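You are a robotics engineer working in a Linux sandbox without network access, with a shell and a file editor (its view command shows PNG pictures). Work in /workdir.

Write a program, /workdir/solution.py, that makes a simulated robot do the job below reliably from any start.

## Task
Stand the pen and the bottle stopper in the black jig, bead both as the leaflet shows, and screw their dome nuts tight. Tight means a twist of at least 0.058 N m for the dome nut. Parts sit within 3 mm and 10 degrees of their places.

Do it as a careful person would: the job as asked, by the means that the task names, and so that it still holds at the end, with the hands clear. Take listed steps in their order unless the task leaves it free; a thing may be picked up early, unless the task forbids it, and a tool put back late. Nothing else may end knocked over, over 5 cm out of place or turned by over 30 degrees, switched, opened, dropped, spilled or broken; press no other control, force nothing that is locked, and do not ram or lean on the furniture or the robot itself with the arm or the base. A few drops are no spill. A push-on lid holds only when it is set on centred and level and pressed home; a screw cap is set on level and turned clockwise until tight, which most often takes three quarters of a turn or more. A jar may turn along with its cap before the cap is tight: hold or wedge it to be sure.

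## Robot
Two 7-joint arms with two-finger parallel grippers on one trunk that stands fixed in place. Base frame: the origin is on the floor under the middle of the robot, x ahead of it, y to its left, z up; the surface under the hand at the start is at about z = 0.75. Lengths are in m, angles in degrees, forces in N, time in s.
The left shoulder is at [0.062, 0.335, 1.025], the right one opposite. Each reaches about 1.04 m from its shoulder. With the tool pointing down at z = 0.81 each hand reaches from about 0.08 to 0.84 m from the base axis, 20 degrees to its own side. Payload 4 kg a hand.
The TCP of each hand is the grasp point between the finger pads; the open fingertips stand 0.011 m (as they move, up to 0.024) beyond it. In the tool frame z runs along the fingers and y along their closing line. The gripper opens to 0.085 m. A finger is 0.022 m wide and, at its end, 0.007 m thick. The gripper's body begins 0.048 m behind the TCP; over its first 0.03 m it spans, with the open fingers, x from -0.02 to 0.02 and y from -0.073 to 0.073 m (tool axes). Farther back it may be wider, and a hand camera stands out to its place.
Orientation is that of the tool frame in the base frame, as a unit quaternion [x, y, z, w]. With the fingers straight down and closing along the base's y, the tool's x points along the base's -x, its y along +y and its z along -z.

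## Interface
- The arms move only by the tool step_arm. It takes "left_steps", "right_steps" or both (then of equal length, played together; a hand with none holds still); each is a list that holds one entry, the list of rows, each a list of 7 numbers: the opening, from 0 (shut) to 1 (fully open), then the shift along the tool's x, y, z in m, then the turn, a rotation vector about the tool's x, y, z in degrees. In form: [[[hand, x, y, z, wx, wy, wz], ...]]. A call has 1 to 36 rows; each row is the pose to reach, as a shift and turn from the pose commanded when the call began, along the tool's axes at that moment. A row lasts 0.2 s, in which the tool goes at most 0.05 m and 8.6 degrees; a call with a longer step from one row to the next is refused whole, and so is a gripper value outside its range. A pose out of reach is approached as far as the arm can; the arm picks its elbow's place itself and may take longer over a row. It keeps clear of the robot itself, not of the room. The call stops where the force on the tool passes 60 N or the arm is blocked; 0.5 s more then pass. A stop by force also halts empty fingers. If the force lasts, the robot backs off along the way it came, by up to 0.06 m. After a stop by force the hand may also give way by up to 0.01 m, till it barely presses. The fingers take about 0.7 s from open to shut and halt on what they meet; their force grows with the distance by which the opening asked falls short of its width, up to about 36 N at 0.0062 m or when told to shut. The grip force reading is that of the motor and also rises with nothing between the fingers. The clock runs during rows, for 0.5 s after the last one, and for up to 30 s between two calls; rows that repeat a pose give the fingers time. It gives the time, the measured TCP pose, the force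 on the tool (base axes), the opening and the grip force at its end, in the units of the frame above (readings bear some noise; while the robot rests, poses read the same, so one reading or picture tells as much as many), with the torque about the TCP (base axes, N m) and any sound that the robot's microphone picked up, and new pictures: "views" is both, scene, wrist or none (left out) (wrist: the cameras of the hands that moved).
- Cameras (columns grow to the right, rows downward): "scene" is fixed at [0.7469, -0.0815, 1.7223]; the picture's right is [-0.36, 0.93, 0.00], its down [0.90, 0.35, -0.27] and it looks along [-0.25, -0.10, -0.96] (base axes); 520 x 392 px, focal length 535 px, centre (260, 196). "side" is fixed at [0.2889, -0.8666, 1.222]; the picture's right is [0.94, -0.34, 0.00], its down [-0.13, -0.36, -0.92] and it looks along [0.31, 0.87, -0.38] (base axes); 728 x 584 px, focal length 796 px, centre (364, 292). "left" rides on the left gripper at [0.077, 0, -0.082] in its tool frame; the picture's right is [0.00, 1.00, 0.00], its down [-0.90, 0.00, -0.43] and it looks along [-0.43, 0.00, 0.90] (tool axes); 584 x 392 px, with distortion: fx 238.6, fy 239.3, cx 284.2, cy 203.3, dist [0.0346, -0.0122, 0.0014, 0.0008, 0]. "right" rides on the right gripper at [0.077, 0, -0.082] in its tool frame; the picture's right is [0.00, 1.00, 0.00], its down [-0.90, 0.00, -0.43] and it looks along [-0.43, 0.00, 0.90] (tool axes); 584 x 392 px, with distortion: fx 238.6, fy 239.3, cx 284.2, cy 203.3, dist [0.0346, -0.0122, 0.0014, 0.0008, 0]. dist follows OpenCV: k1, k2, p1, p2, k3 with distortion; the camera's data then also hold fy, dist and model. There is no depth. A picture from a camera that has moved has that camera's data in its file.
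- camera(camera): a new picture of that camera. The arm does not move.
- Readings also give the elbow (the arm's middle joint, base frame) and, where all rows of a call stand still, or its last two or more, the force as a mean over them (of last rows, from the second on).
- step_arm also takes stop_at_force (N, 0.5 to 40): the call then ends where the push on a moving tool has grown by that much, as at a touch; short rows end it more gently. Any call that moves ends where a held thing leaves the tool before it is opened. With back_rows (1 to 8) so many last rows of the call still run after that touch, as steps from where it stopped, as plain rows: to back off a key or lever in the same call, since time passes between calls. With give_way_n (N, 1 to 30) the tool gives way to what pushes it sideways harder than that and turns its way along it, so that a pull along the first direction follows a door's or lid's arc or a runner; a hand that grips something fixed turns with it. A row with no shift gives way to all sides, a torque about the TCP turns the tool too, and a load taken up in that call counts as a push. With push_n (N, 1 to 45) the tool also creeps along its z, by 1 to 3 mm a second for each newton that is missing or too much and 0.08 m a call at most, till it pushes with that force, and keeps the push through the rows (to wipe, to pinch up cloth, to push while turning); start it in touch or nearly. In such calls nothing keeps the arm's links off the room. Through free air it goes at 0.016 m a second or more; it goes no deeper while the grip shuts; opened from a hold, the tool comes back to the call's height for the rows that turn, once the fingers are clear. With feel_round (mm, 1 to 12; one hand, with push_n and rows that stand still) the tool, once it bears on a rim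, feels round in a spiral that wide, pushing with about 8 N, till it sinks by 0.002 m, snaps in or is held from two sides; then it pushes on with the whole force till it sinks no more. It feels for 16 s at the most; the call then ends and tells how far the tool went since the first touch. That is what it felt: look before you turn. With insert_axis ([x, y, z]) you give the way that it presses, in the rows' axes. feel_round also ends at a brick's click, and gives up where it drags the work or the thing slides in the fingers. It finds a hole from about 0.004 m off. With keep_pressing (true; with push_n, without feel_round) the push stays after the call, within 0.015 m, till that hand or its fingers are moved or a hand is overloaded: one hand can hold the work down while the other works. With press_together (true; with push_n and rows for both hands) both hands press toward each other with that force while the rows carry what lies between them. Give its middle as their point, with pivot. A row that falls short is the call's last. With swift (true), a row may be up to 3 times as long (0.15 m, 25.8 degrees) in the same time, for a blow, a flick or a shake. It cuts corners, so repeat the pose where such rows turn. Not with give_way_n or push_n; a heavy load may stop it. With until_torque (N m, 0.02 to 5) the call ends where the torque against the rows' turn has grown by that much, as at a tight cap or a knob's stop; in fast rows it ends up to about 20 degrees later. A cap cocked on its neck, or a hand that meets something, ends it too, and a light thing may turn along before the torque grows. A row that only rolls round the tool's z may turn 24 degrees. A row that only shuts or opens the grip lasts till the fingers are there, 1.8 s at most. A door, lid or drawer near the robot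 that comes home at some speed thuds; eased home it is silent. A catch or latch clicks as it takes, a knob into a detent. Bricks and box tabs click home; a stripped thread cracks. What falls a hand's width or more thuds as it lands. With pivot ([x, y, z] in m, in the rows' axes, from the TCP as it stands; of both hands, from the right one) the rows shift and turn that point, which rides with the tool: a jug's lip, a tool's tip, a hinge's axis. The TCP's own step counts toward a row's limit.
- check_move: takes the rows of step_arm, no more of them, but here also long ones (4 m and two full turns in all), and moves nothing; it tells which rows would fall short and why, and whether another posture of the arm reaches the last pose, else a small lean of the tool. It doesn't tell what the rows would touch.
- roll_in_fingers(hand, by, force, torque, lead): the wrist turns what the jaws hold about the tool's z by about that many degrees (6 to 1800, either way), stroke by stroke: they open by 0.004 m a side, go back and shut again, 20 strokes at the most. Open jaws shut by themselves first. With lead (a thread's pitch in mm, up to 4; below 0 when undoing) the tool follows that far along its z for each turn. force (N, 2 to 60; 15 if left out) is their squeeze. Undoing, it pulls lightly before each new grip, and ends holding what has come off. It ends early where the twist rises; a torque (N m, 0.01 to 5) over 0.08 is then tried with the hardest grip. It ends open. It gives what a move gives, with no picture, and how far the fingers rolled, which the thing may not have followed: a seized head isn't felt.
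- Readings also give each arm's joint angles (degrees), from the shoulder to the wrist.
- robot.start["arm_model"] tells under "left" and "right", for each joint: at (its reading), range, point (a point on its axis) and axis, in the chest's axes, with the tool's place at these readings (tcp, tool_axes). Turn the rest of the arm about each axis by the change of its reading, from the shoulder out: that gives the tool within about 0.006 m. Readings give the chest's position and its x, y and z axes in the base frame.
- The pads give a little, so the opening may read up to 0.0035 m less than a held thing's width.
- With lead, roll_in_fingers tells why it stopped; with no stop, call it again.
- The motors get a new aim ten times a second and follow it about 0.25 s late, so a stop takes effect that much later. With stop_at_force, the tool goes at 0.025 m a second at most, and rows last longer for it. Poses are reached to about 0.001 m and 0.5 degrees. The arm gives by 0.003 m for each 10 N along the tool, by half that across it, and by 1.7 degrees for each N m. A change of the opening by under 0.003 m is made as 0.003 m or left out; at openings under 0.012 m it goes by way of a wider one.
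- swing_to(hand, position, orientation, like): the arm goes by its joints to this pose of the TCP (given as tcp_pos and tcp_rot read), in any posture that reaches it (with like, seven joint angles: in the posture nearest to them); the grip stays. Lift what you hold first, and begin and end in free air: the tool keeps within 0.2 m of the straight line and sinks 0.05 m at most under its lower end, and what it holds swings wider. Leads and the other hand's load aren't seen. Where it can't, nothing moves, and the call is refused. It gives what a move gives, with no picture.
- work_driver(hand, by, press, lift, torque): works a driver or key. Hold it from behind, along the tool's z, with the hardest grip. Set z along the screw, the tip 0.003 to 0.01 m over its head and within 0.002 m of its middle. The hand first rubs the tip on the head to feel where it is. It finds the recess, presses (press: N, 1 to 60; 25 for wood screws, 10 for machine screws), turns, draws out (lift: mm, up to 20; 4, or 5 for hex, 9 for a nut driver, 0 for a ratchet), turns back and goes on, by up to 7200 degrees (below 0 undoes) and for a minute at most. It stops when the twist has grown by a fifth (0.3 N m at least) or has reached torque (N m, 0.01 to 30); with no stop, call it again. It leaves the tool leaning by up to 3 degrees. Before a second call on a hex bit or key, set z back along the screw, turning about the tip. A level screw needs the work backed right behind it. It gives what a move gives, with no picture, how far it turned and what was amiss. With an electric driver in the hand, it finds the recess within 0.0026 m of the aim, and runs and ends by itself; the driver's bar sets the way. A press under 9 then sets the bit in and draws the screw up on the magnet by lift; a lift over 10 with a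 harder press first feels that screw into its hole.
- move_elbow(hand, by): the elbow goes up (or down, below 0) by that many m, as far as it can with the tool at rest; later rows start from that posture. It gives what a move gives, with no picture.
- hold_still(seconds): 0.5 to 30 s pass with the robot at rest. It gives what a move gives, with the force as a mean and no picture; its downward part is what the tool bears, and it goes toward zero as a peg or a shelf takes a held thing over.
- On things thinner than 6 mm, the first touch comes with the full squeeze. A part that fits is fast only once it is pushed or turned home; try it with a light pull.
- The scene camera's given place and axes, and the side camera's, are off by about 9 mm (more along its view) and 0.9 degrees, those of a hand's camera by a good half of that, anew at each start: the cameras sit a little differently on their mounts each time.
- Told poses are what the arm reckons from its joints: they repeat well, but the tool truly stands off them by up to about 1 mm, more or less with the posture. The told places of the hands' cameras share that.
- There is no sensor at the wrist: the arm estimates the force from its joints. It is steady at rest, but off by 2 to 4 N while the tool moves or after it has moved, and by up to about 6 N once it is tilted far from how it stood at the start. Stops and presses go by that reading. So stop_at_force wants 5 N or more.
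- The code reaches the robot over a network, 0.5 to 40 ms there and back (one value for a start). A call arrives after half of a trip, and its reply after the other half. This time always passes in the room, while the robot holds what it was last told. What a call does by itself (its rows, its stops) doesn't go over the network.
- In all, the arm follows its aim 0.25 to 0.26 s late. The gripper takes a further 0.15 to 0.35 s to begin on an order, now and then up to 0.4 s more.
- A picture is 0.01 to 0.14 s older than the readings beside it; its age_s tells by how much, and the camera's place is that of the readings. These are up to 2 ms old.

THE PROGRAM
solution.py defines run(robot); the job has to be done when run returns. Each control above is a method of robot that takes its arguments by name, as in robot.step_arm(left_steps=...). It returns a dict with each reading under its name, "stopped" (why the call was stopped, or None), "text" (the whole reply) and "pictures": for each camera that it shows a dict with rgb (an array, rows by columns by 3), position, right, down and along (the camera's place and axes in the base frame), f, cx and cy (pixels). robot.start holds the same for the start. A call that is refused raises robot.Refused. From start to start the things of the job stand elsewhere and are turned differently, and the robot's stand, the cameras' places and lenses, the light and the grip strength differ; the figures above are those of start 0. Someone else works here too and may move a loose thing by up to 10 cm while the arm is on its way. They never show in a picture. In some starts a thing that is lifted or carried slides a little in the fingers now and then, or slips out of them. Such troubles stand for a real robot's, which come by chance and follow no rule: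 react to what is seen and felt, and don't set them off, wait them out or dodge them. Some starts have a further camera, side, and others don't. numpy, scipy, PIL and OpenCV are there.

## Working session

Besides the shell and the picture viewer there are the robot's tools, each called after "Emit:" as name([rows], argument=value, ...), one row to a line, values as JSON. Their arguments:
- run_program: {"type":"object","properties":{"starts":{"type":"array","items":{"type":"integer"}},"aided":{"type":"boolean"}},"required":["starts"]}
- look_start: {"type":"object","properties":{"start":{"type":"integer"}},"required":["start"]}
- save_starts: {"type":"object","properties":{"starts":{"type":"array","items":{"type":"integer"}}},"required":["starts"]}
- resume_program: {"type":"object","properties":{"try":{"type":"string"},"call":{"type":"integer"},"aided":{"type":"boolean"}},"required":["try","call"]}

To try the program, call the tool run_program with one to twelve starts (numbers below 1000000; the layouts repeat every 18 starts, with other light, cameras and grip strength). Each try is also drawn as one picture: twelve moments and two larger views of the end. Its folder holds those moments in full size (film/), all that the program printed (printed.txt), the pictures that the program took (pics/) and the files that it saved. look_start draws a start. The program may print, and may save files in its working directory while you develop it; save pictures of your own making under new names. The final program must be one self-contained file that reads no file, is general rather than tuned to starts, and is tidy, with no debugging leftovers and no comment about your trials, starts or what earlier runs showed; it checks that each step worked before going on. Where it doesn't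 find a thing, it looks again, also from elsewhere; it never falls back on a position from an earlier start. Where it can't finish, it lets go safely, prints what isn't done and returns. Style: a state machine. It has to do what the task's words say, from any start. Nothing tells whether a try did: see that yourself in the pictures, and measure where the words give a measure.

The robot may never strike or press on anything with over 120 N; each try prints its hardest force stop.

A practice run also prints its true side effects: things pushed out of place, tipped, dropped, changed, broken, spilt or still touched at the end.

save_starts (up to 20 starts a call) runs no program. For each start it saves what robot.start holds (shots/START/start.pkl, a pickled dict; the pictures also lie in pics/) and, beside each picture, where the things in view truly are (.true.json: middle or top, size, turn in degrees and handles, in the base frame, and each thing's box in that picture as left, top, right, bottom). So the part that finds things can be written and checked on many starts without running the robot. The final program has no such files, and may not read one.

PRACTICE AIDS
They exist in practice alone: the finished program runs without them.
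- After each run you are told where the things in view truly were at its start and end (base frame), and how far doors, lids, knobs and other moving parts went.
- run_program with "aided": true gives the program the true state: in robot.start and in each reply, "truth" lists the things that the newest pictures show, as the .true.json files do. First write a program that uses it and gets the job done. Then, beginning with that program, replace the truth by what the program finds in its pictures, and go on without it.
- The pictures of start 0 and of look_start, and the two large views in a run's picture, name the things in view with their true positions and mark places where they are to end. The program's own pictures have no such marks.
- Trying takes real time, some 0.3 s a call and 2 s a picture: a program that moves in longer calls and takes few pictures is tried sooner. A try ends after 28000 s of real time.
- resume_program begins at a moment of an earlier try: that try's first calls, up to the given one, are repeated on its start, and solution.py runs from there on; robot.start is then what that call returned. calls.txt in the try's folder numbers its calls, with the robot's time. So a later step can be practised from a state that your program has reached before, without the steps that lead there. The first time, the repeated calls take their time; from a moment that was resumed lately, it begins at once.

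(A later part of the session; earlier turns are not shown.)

Emit:
run_program(starts=[123465,234580,345687,456780,567908,678905])

```text
start 123465: the program ran to its end; ended at 1167 s after 417 calls; force stops 0; side effects: none; picture: runs/034_start123465/film.png
truly, at the start (base frame, m): pen blank middle [0.776, -0.065, 0.794], turned 0.0 degrees; round pink bead middle [0.67, -0.205, 0.783], turned -90.0 degrees; gold spacer middle [0.766, 0.065, 0.78], turned -90.0 degrees; faceted white bead middle [0.695, 0.12, 0.783], turned -90.0 degrees; gold spacer middle [0.647, -0.26, 0.78], turned -90.0 degrees; round purple bead middle [0.743, 0.12, 0.783], turned -90.0 degrees; silver spacer middle [0.622, -0.205, 0.78], turned -90.0 degrees; bottle stopper middle [0.612, -0.078, 0.794], turned -177.0 degrees; silver spacer middle [0.67, 0.065, 0.78], turned -90.0 degrees; round teal bead middle [0.622, 0.065, 0.783], turned -90.0 degrees; gold spacer middle [0.695, -0.26, 0.78], turned -90.0 degrees; faceted blue bead middle [0.718, 0.065, 0.783], turned -90.0 degrees; gold spacer middle [0.743, -0.26, 0.78], turned -90.0 degrees; round yellow bead middle [0.718, -0.205, 0.783], turned -90.0 degrees; dome nut middle [0.647, 0.12, 0.784], turned -90.0 degrees; dome nut middle [0.766, -0.205, 0.784], turned -90.0 degrees
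truly, at the end (base frame, m): pen blank middle [0.695, -0.029, 0.866], turned 48.0 degrees; round pink bead middle [0.695, -0.029, 0.878], turned -72.0 degrees; gold spacer middle [0.695, -0.114, 0.897], turned -116.0 degrees; faceted white bead middle [0.695, -0.028, 0.901], turned -93.0 degrees; gold spacer middle [0.694, -0.029, 0.89], turned -73.0 degrees; round purple bead middle [0.695, -0.028, 0.923], turned -95.0 degrees; silver spacer middle [0.695, -0.114, 0.852], turned -85.0 degrees; bottle stopper middle [0.695, -0.114, 0.856], turned 15.0 degrees; silver spacer middle [0.694, -0.028, 0.935], turned -96.0 degrees; round teal bead middle [0.695, -0.114, 0.863], turned -121.0 degrees; gold spacer middle [0.695, -0.114, 0.875], turned -79.0 degrees; faceted blue bead middle [0.695, -0.114, 0.886], turned -115.0 degrees; gold spacer middle [0.695, -0.028, 0.912], turned -63.0 degrees; round yellow bead middle [0.695, -0.114, 0.908], turned -84.0 degrees; dome nut middle [0.695, -0.027, 0.947], turned -115.0 degrees; dome nut middle [0.695, -0.114, 0.924], turned -105.0 degrees
The pen is beaded and its nut is tight.
The stopper is beaded and its nut is tight.

start 234580: the program ran to its end; ended at 1143 s after 420 calls; force stops 0; side effects: none; picture: runs/034_start234580/film.png
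truly, at the start (base frame, m): pen blank middle [0.726, -0.115, 0.794], turned 0.0 degrees; round pink bead middle [0.62, -0.255, 0.783], turned -90.0 degrees; gold spacer middle [0.716, 0.015, 0.78], turned -90.0 degrees; faceted white bead middle [0.645, 0.07, 0.783], turned -90.0 degrees; gold spacer middle [0.597, -0.31, 0.78], turned -90.0 degrees; round purple bead middle [0.693, 0.07, 0.783], turned -90.0 degrees; silver spacer middle [0.572, -0.255, 0.78], turned -90.0 degrees; bottle stopper middle [0.562, -0.128, 0.794], turned -177.0 degrees; silver spacer middle [0.62, 0.015, 0.78], turned -90.0 degrees; round teal bead middle [0.572, 0.015, 0.783], turned -90.0 degrees; gold spacer middle [0.645, -0.31, 0.78], turned -90.0 degrees; faceted blue bead middle [0.668, 0.015, 0.783], turned -90.0 degrees; gold spacer middle [0.693, -0.31, 0.78], turned -90.0 degrees; round yellow bead middle [0.668, -0.255, 0.783], turned -90.0 degrees; dome nut middle [0.597, 0.07, 0.784], turned -90.0 degrees; dome nut middle [0.716, -0.255, 0.784], turned -90.0 degrees
truly, at the end (base frame, m): pen blank middle [0.646, -0.078, 0.866], turned 29.0 degrees; round pink bead middle [0.647, -0.077, 0.878], turned -69.0 degrees; gold spacer middle [0.646, -0.162, 0.897], turned -107.0 degrees; faceted white bead middle [0.646, -0.078, 0.901], turned -92.0 degrees; gold spacer middle [0.647, -0.077, 0.89], turned -64.0 degrees; round purple bead middle [0.646, -0.078, 0.923], turned -94.0 degrees; silver spacer middle [0.646, -0.162, 0.852], turned -82.0 degrees; bottle stopper middle [0.645, -0.162, 0.856], turned 14.0 degrees; silver spacer middle [0.646, -0.078, 0.935], turned -94.0 degrees; round teal bead middle [0.646, -0.162, 0.863], turned -62.0 degrees; gold spacer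 middle [0.646, -0.162, 0.875], turned -75.0 degrees; faceted blue bead middle [0.646, -0.162, 0.886], turned -107.0 degrees; gold spacer middle [0.646, -0.078, 0.912], turned -78.0 degrees; round yellow bead middle [0.645, -0.162, 0.908], turned -95.0 degrees; dome nut middle [0.647, -0.078, 0.947], turned -117.0 degrees; dome nut middle [0.645, -0.162, 0.924], turned -105.0 degrees
The pen is beaded and its nut is tight.
The stopper is beaded and its nut is tight.

start 345687: the program ran to its end; ended at 1152 s after 420 calls; force stops 0; side effects: none; picture: runs/034_start345687/film.png
truly, at the start (base frame, m): pen blank middle [0.776, -0.065, 0.794], turned 0.0 degrees; round pink bead middle [0.67, -0.205, 0.783], turned -90.0 degrees; gold spacer middle [0.766, 0.065, 0.78], turned -90.0 degrees; faceted white bead middle [0.695, 0.12, 0.783], turned -90.0 degrees; gold spacer middle [0.647, -0.26, 0.78], turned -90.0 degrees; round purple bead middle [0.743, 0.12, 0.783], turned -90.0 degrees; silver spacer middle [0.622, -0.205, 0.78], turned -90.0 degrees; bottle stopper middle [0.612, -0.078, 0.794], turned -177.0 degrees; silver spacer middle [0.67, 0.065, 0.78], turned -90.0 degrees; round teal bead middle [0.622, 0.065, 0.783], turned -90.0 degrees; gold spacer middle [0.695, -0.26, 0.78], turned -90.0 degrees; faceted blue bead middle [0.718, 0.065, 0.783], turned -90.0 degrees; gold spacer middle [0.743, -0.26, 0.78], turned -90.0 degrees; round yellow bead middle [0.718, -0.205, 0.783], turned -90.0 degrees; dome nut middle [0.647, 0.12, 0.784], turned -90.0 degrees; dome nut middle [0.766, -0.205, 0.784], turned -90.0 degrees
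truly, at the end (base frame, m): pen blank middle [0.695, -0.027, 0.866], turned 29.0 degrees; round pink bead middle [0.695, -0.027, 0.878], turned -70.0 degrees; gold spacer middle [0.695, -0.111, 0.897], turned -114.0 degrees; faceted white bead middle [0.695, -0.027, 0.901], turned -93.0 degrees; gold spacer middle [0.695, -0.027, 0.89], turned -61.0 degrees; round purple bead middle [0.695, -0.027, 0.923], turned -93.0 degrees; silver spacer middle [0.694, -0.027, 0.935], turned -77.0 degrees; bottle stopper middle [0.695, -0.111, 0.856], turned 14.0 degrees; silver spacer middle [0.695, -0.111, 0.852], turned -131.0 degrees; round teal bead middle [0.695, -0.111, 0.863], turned -120.0 degrees; gold spacer middle [0.695, -0.111, 0.875], turned -92.0 degrees; faceted blue bead middle [0.694, -0.111, 0.886], turned -114.0 degrees; gold spacer middle [0.695, -0.027, 0.912], turned -63.0 degrees; round yellow bead middle [0.695, -0.111, 0.908], turned -84.0 degrees; dome nut middle [0.695, -0.027, 0.947], turned -115.0 degrees; dome nut middle [0.695, -0.111, 0.924], turned -100.0 degrees
The pen is beaded and its nut is tight.
The stopper is beaded and its nut is tight.

start 456780: the program ran to its end; ended at 1146 s after 426 calls; force stops 0; side effects: none; picture: runs/034_start456780/film.png
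truly, at the start (base frame, m): pen blank middle [0.676, 0.085, 0.794], turned 0.0 degrees; round pink bead middle [0.57, -0.055, 0.783], turned -90.0 degrees; gold spacer middle [0.666, 0.215, 0.78], turned -90.0 degrees; faceted white bead middle [0.595, 0.27, 0.783], turned -90.0 degrees; gold spacer middle [0.547, -0.11, 0.78], turned -90.0 degrees; round purple bead middle [0.643, 0.27, 0.783], turned -90.0 degrees; silver spacer middle [0.522, -0.055, 0.78], turned -90.0 degrees; bottle stopper middle [0.512, 0.072, 0.794], turned -177.0 degrees; silver spacer middle [0.57, 0.215, 0.78], turned -90.0 degrees; round teal bead middle [0.522, 0.215, 0.783], turned -90.0 degrees; gold spacer middle [0.595, -0.11, 0.78], turned -90.0 degrees; faceted blue bead middle [0.618, 0.215, 0.783], turned -90.0 degrees; gold spacer middle [0.643, -0.11, 0.78], turned -90.0 degrees; round yellow bead middle [0.618, -0.055, 0.783], turned -90.0 degrees; dome nut middle [0.547, 0.27, 0.784], turned -90.0 degrees; dome nut middle [0.666, -0.055, 0.784], turned -90.0 degrees
truly, at the end (base frame, m): pen blank middle [0.596, 0.123, 0.866], turned 9.0 degrees; round pink bead middle [0.597, 0.122, 0.878], turned -73.0 degrees; gold spacer middle [0.596, 0.038, 0.875], turned -112.0 degrees; gold spacer middle [0.597, 0.123, 0.89], turned -69.0 degrees; round purple bead middle [0.597, 0.123, 0.923], turned -101.0 degrees; silver spacer middle [0.596, 0.038, 0.852], turned -75.0 degrees; bottle stopper middle [0.595, 0.038, 0.856], turned -35.0 degrees; silver spacer middle [0.597, 0.124, 0.935], turned -44.0 degrees; round teal bead middle [0.596, 0.038, 0.863], turned -71.0 degrees; gold spacer middle [0.597, 0.123, 0.912], turned -68.0 degrees; faceted blue bead middle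 [0.596, 0.038, 0.886], turned -82.0 degrees; gold spacer middle [0.596, 0.039, 0.897], turned -74.0 degrees; round yellow bead middle [0.596, 0.038, 0.908], turned -71.0 degrees; dome nut middle [0.598, 0.124, 0.947], turned -118.0 degrees; dome nut middle [0.595, 0.038, 0.924], turned -92.0 degrees; scarf middle [0.415, -0.493, 0.773], its own corners [[0.385, -0.52, 0.755], [0.335, -0.58, 0.797], [0.347, -0.408, 0.75], [0.449, -0.39, 0.75]], 23% lying open
The pen is beaded and its nut is tight.
The stopper is beaded and its nut is tight.

start 567908: the program ran to its end; ended at 1154 s after 428 calls; force stops 0; side effects: none; picture: runs/034_start567908/film.png
truly, at the start (base frame, m): pen blank middle [0.776, 0.035, 0.794], turned 0.0 degrees; round pink bead middle [0.67, -0.105, 0.783], turned -90.0 degrees; gold spacer middle [0.766, 0.165, 0.78], turned -90.0 degrees; faceted white bead middle [0.695, 0.22, 0.783], turned -90.0 degrees; gold spacer middle [0.647, -0.16, 0.78], turned -90.0 degrees; round purple bead middle [0.743, 0.22, 0.783], turned -90.0 degrees; silver spacer middle [0.622, -0.105, 0.78], turned -90.0 degrees; bottle stopper middle [0.612, 0.022, 0.794], turned -177.0 degrees; silver spacer middle [0.67, 0.165, 0.78], turned -90.0 degrees; round teal bead middle [0.622, 0.165, 0.783], turned -90.0 degrees; gold spacer middle [0.695, -0.16, 0.78], turned -90.0 degrees; faceted blue bead middle [0.718, 0.165, 0.783], turned -90.0 degrees; gold spacer middle [0.743, -0.16, 0.78], turned -90.0 degrees; round yellow bead middle [0.718, -0.105, 0.783], turned -90.0 degrees; dome nut middle [0.647, 0.22, 0.784], turned -90.0 degrees; dome nut middle [0.766, -0.105, 0.784], turned -90.0 degrees
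truly, at the end (base frame, m): pen blank middle [0.697, 0.07, 0.866], turned 60.0 degrees; round pink bead middle [0.697, 0.07, 0.878], turned -76.0 degrees; gold spacer middle [0.696, -0.014, 0.897], turned -115.0 degrees; faceted white bead middle [0.697, 0.071, 0.901], turned -96.0 degrees; gold spacer middle [0.697, 0.07, 0.89], turned -76.0 degrees; round purple bead middle [0.697, 0.071, 0.923], turned -101.0 degrees; silver spacer middle [0.697, -0.014, 0.852], turned -84.0 degrees; bottle stopper middle [0.696, -0.014, 0.856], turned 23.0 degrees; silver spacer middle [0.697, 0.071, 0.935], turned -95.0 degrees; round teal bead middle [0.696, -0.014, 0.863], turned -71.0 degrees; gold spacer middle [0.696, -0.014, 0.875], turned -79.0 degrees; faceted blue bead middle [0.696, -0.014, 0.886], turned -82.0 degrees; gold spacer middle [0.697, 0.071, 0.912], turned -70.0 degrees; round yellow bead middle [0.696, -0.014, 0.908], turned -83.0 degrees; dome nut middle [0.697, 0.07, 0.947], turned -129.0 degrees; dome nut middle [0.696, -0.014, 0.924], turned -97.0 degrees
The pen is beaded and its nut is tight.
The stopper is beaded and its nut is tight.

start 678905: the program ran to its end; ended at 1098 s after 403 calls; force stops 0; side effects: none; picture: runs/034_start678905/film.png
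truly, at the start (base frame, m): pen blank middle [0.776, 0.085, 0.794], turned 0.0 degrees; round pink bead middle [0.67, -0.055, 0.783], turned -90.0 degrees; gold spacer middle [0.766, 0.215, 0.78], turned -90.0 degrees; faceted white bead middle [0.695, 0.27, 0.783], turned -90.0 degrees; gold spacer middle [0.647, -0.11, 0.78], turned -90.0 degrees; round purple bead middle [0.743, 0.27, 0.783], turned -90.0 degrees; silver spacer middle [0.622, -0.055, 0.78], turned -90.0 degrees; bottle stopper middle [0.612, 0.072, 0.794], turned -177.0 degrees; silver spacer middle [0.67, 0.215, 0.78], turned -90.0 degrees; round teal bead middle [0.622, 0.215, 0.783], turned -90.0 degrees; gold spacer middle [0.695, -0.11, 0.78], turned -90.0 degrees; faceted blue bead middle [0.718, 0.215, 0.783], turned -90.0 degrees; gold spacer middle [0.743, -0.11, 0.78], turned -90.0 degrees; round yellow bead middle [0.718, -0.055, 0.783], turned -90.0 degrees; dome nut middle [0.647, 0.27, 0.784], turned -90.0 degrees; dome nut middle [0.766, -0.055, 0.784], turned -90.0 degrees
truly, at the end (base frame, m): pen blank middle [0.695, 0.122, 0.866], turned 33.0 degrees; round pink bead middle [0.695, 0.123, 0.878], turned -83.0 degrees; gold spacer middle [0.695, 0.038, 0.897], turned -89.0 degrees; faceted white bead middle [0.695, 0.123, 0.901], turned -104.0 degrees; gold spacer middle [0.695, 0.123, 0.89], turned -84.0 degrees; round purple bead middle [0.695, 0.123, 0.923], turned -104.0 degrees; silver spacer middle [0.695, 0.038, 0.852], turned -86.0 degrees; bottle stopper middle [0.695, 0.038, 0.856], turned 23.0 degrees; silver spacer middle [0.695, 0.123, 0.935], turned -69.0 degrees; round teal bead middle [0.695, 0.038, 0.863], turned -75.0 degrees; gold spacer middle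 [0.696, 0.038, 0.875], turned -88.0 degrees; faceted blue bead middle [0.696, 0.038, 0.886], turned -88.0 degrees; gold spacer middle [0.695, 0.123, 0.912], turned -76.0 degrees; round yellow bead middle [0.695, 0.038, 0.908], turned -87.0 degrees; dome nut middle [0.695, 0.122, 0.947], turned -122.0 degrees; dome nut middle [0.695, 0.038, 0.924], turned -102.0 degrees
The pen is beaded and its nut is tight.
The stopper is beaded and its nut is tight.
```

View /workdir/runs/033_start52306/film.png

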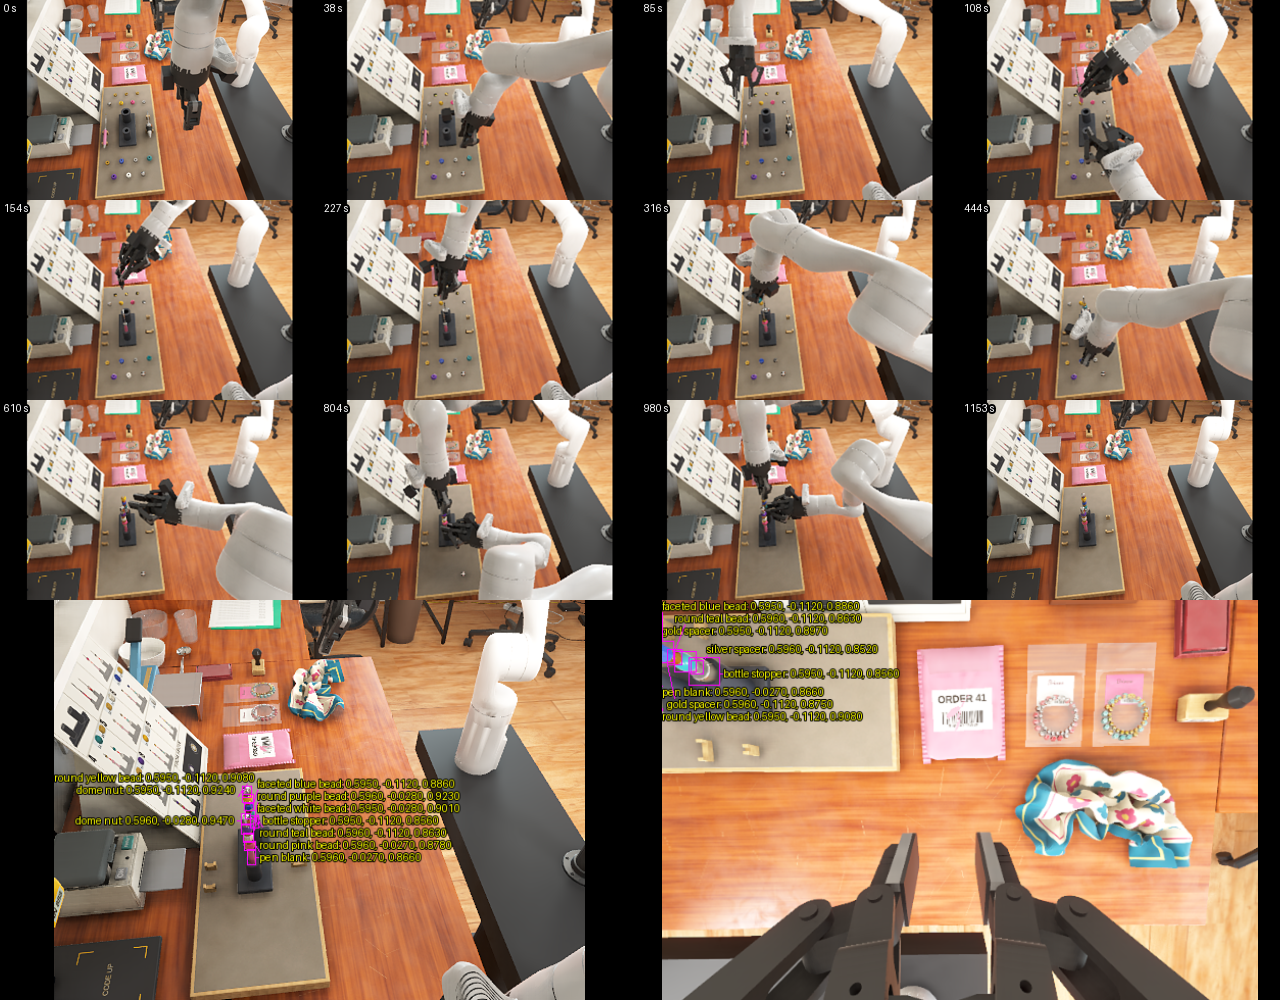

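```bash
cd /workdir && md5sum solution.py solution_final_033.py runs/034_start456780/solution.py && ls runs/034_start456780 runs/034_start456780/film 2>/dev/null; ls runs/034_start456780/pics 2>/dev/null | tail -12; grep -n "roll_in" runs/03[34]_*/calls.txt | cut -d: -f1 | uniq -c; tail -22 runs/034_start456780/calls.txt | cut -c1-200
```

```text
e8ea81f74afb62b192e43b5c64a04497  solution.py
e8ea81f74afb62b192e43b5c64a04497  solution_final_033.py
e8ea81f74afb62b192e43b5c64a04497  runs/034_start456780/solution.py
runs/034_start456780:
calls.txt
film
film.png
pics
printed.txt
solution.py

runs/034_start456780/film:
00_0s.png
01_38s.png
02_69s.png
03_113s.png
04_164s.png
05_244s.png
06_304s.png
07_425s.png
08_585s.png
09_844s.png
10_989s.png
11_1146s.png
442_right.json
442_right.png
445_right.json
445_right.png
450_right.json
450_right.png
455_left.json
455_left.png
457_left.json
457_left.png
476_right.json
476_right.png
     10 runs/033_start20017/calls.txt
     10 runs/033_start31412/calls.txt
     10 runs/033_start47774/calls.txt
     10 runs/033_start52306/calls.txt
     10 runs/033_start68391/calls.txt
     10 runs/033_start79943/calls.txt
     10 runs/034_start123465/calls.txt
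     10 runs/034_start234580/calls.txt
     10 runs/034_start345687/calls.txt
     10 runs/034_start456780/calls.txt
     10 runs/034_start567908/calls.txt
     10 runs/034_start678905/calls.txt
405 922.7 s camera
406 924.1 s step_arm
407 924.1 s camera
408 926.0 s step_arm
409 927.5 s step_arm
410 988.8 s roll_in_fingers
411 1059.0 s roll_in_fingers
412 1097.8 s roll_in_fingers
413 1109.1 s roll_in_fingers
414 1120.4 s roll_in_fingers
415 1121.8 s step_arm
416 1123.0 s step_arm
417 1124.0 s step_arm
418 1125.2 s swing_to
419 1129.2 s swing_to
420 1133.3 s swing_to
421 1134.8 s step_arm
422 1135.9 s step_arm
423 1136.0 s camera
424 1137.5 s step_arm
425 1141.8 s swing_to
426 1146.1 s swing_to
```

View /workdir/runs/034_start456780/film.png

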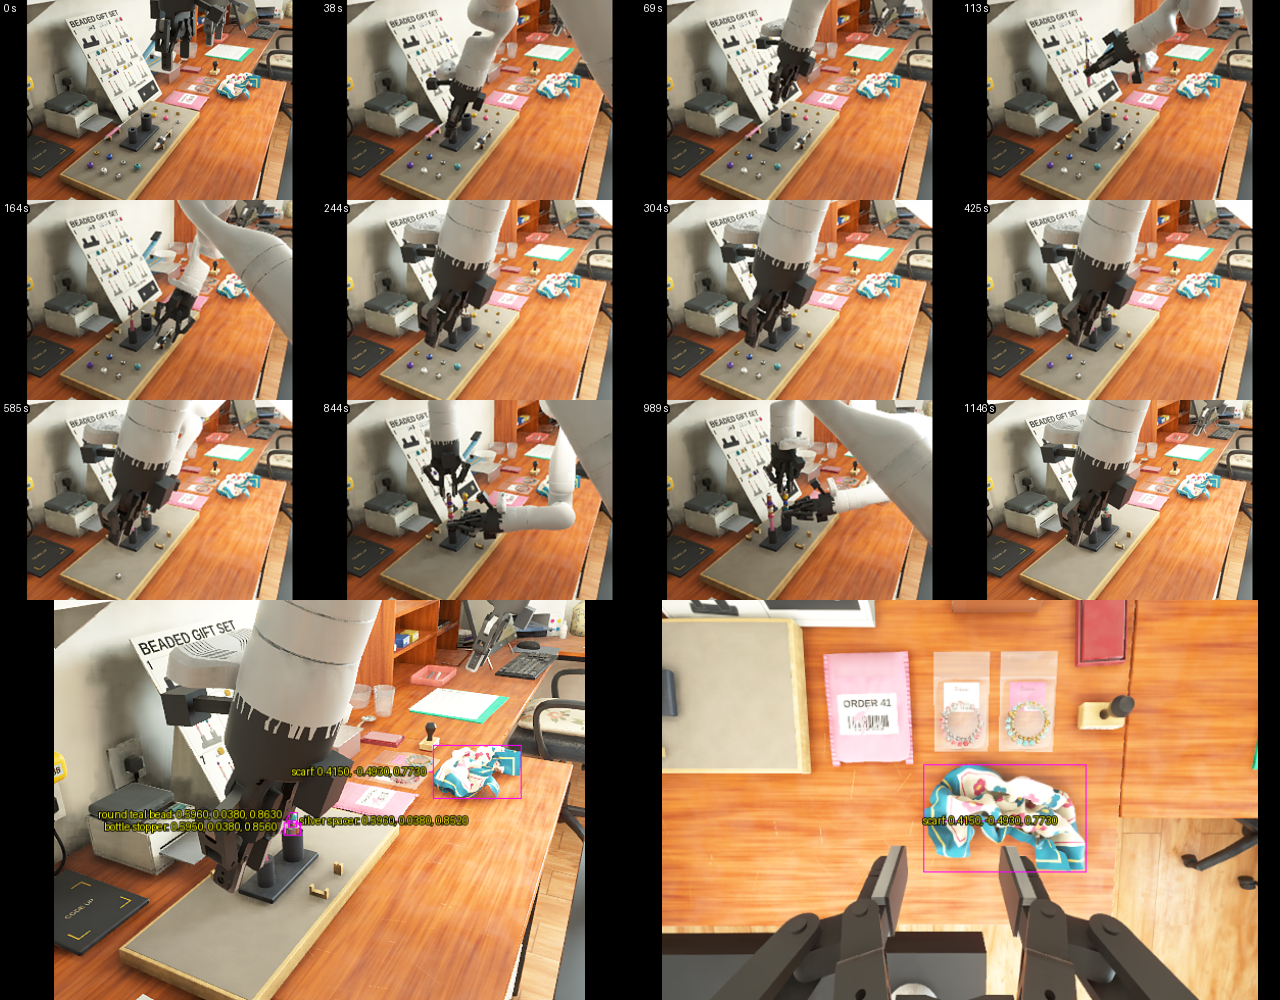

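```bash
cd /workdir && ls runs/034_start456780/pics/*.png | tail -9 && python - <<'E'
import cv2,glob,numpy as np
f=sorted(glob.glob('/workdir/runs/034_start456780/pics/*_right.png'))[-3:]
ims=[cv2.imread(x) for x in f]+[cv2.resize(cv2.imread('/workdir/runs/034_start456780/film/10_989s.png'),(584,392))]
cv2.imwrite('/workdir/v/a.png',np.vstack([np.hstack(ims[:2]),np.hstack(ims[2:])]))
E
```

```text
runs/034_start456780/pics/428_right.png
runs/034_start456780/pics/436_right.png
runs/034_start456780/pics/438_right.png
runs/034_start456780/pics/442_right.png
runs/034_start456780/pics/445_right.png
runs/034_start456780/pics/450_right.png
runs/034_start456780/pics/455_left.png
runs/034_start456780/pics/457_left.png
runs/034_start456780/pics/476_right.png
```

View /workdir/v/a.png

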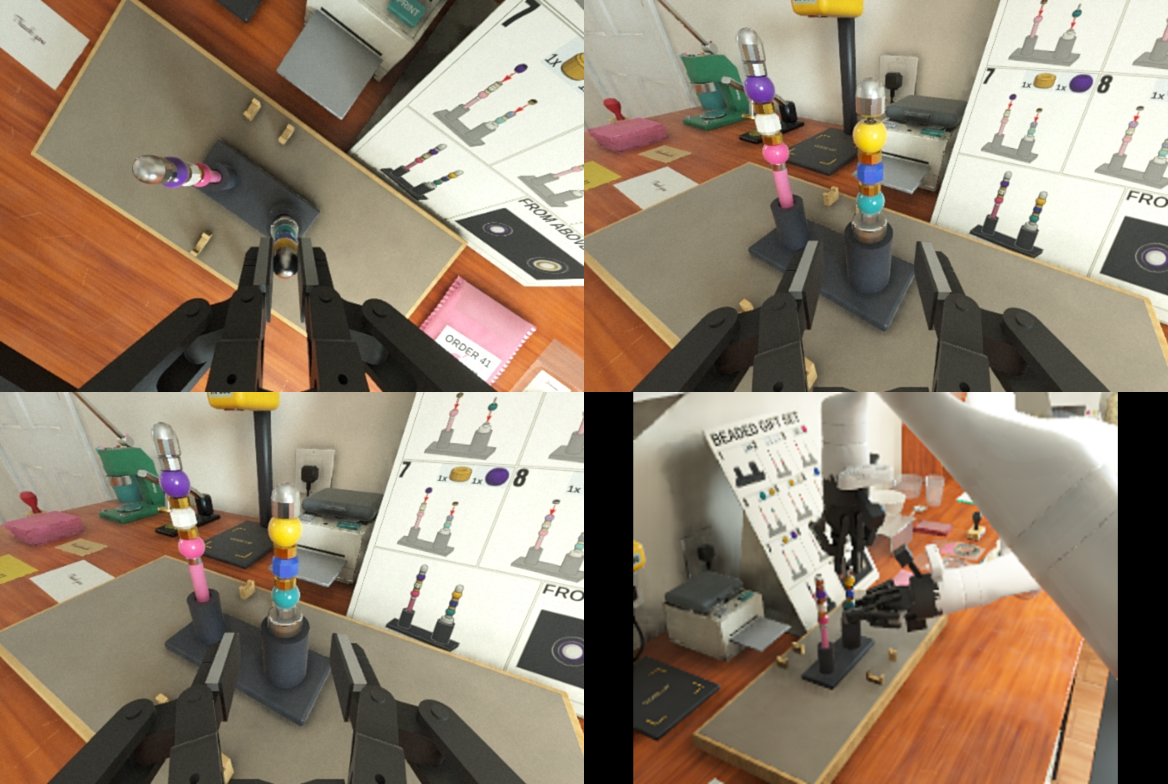

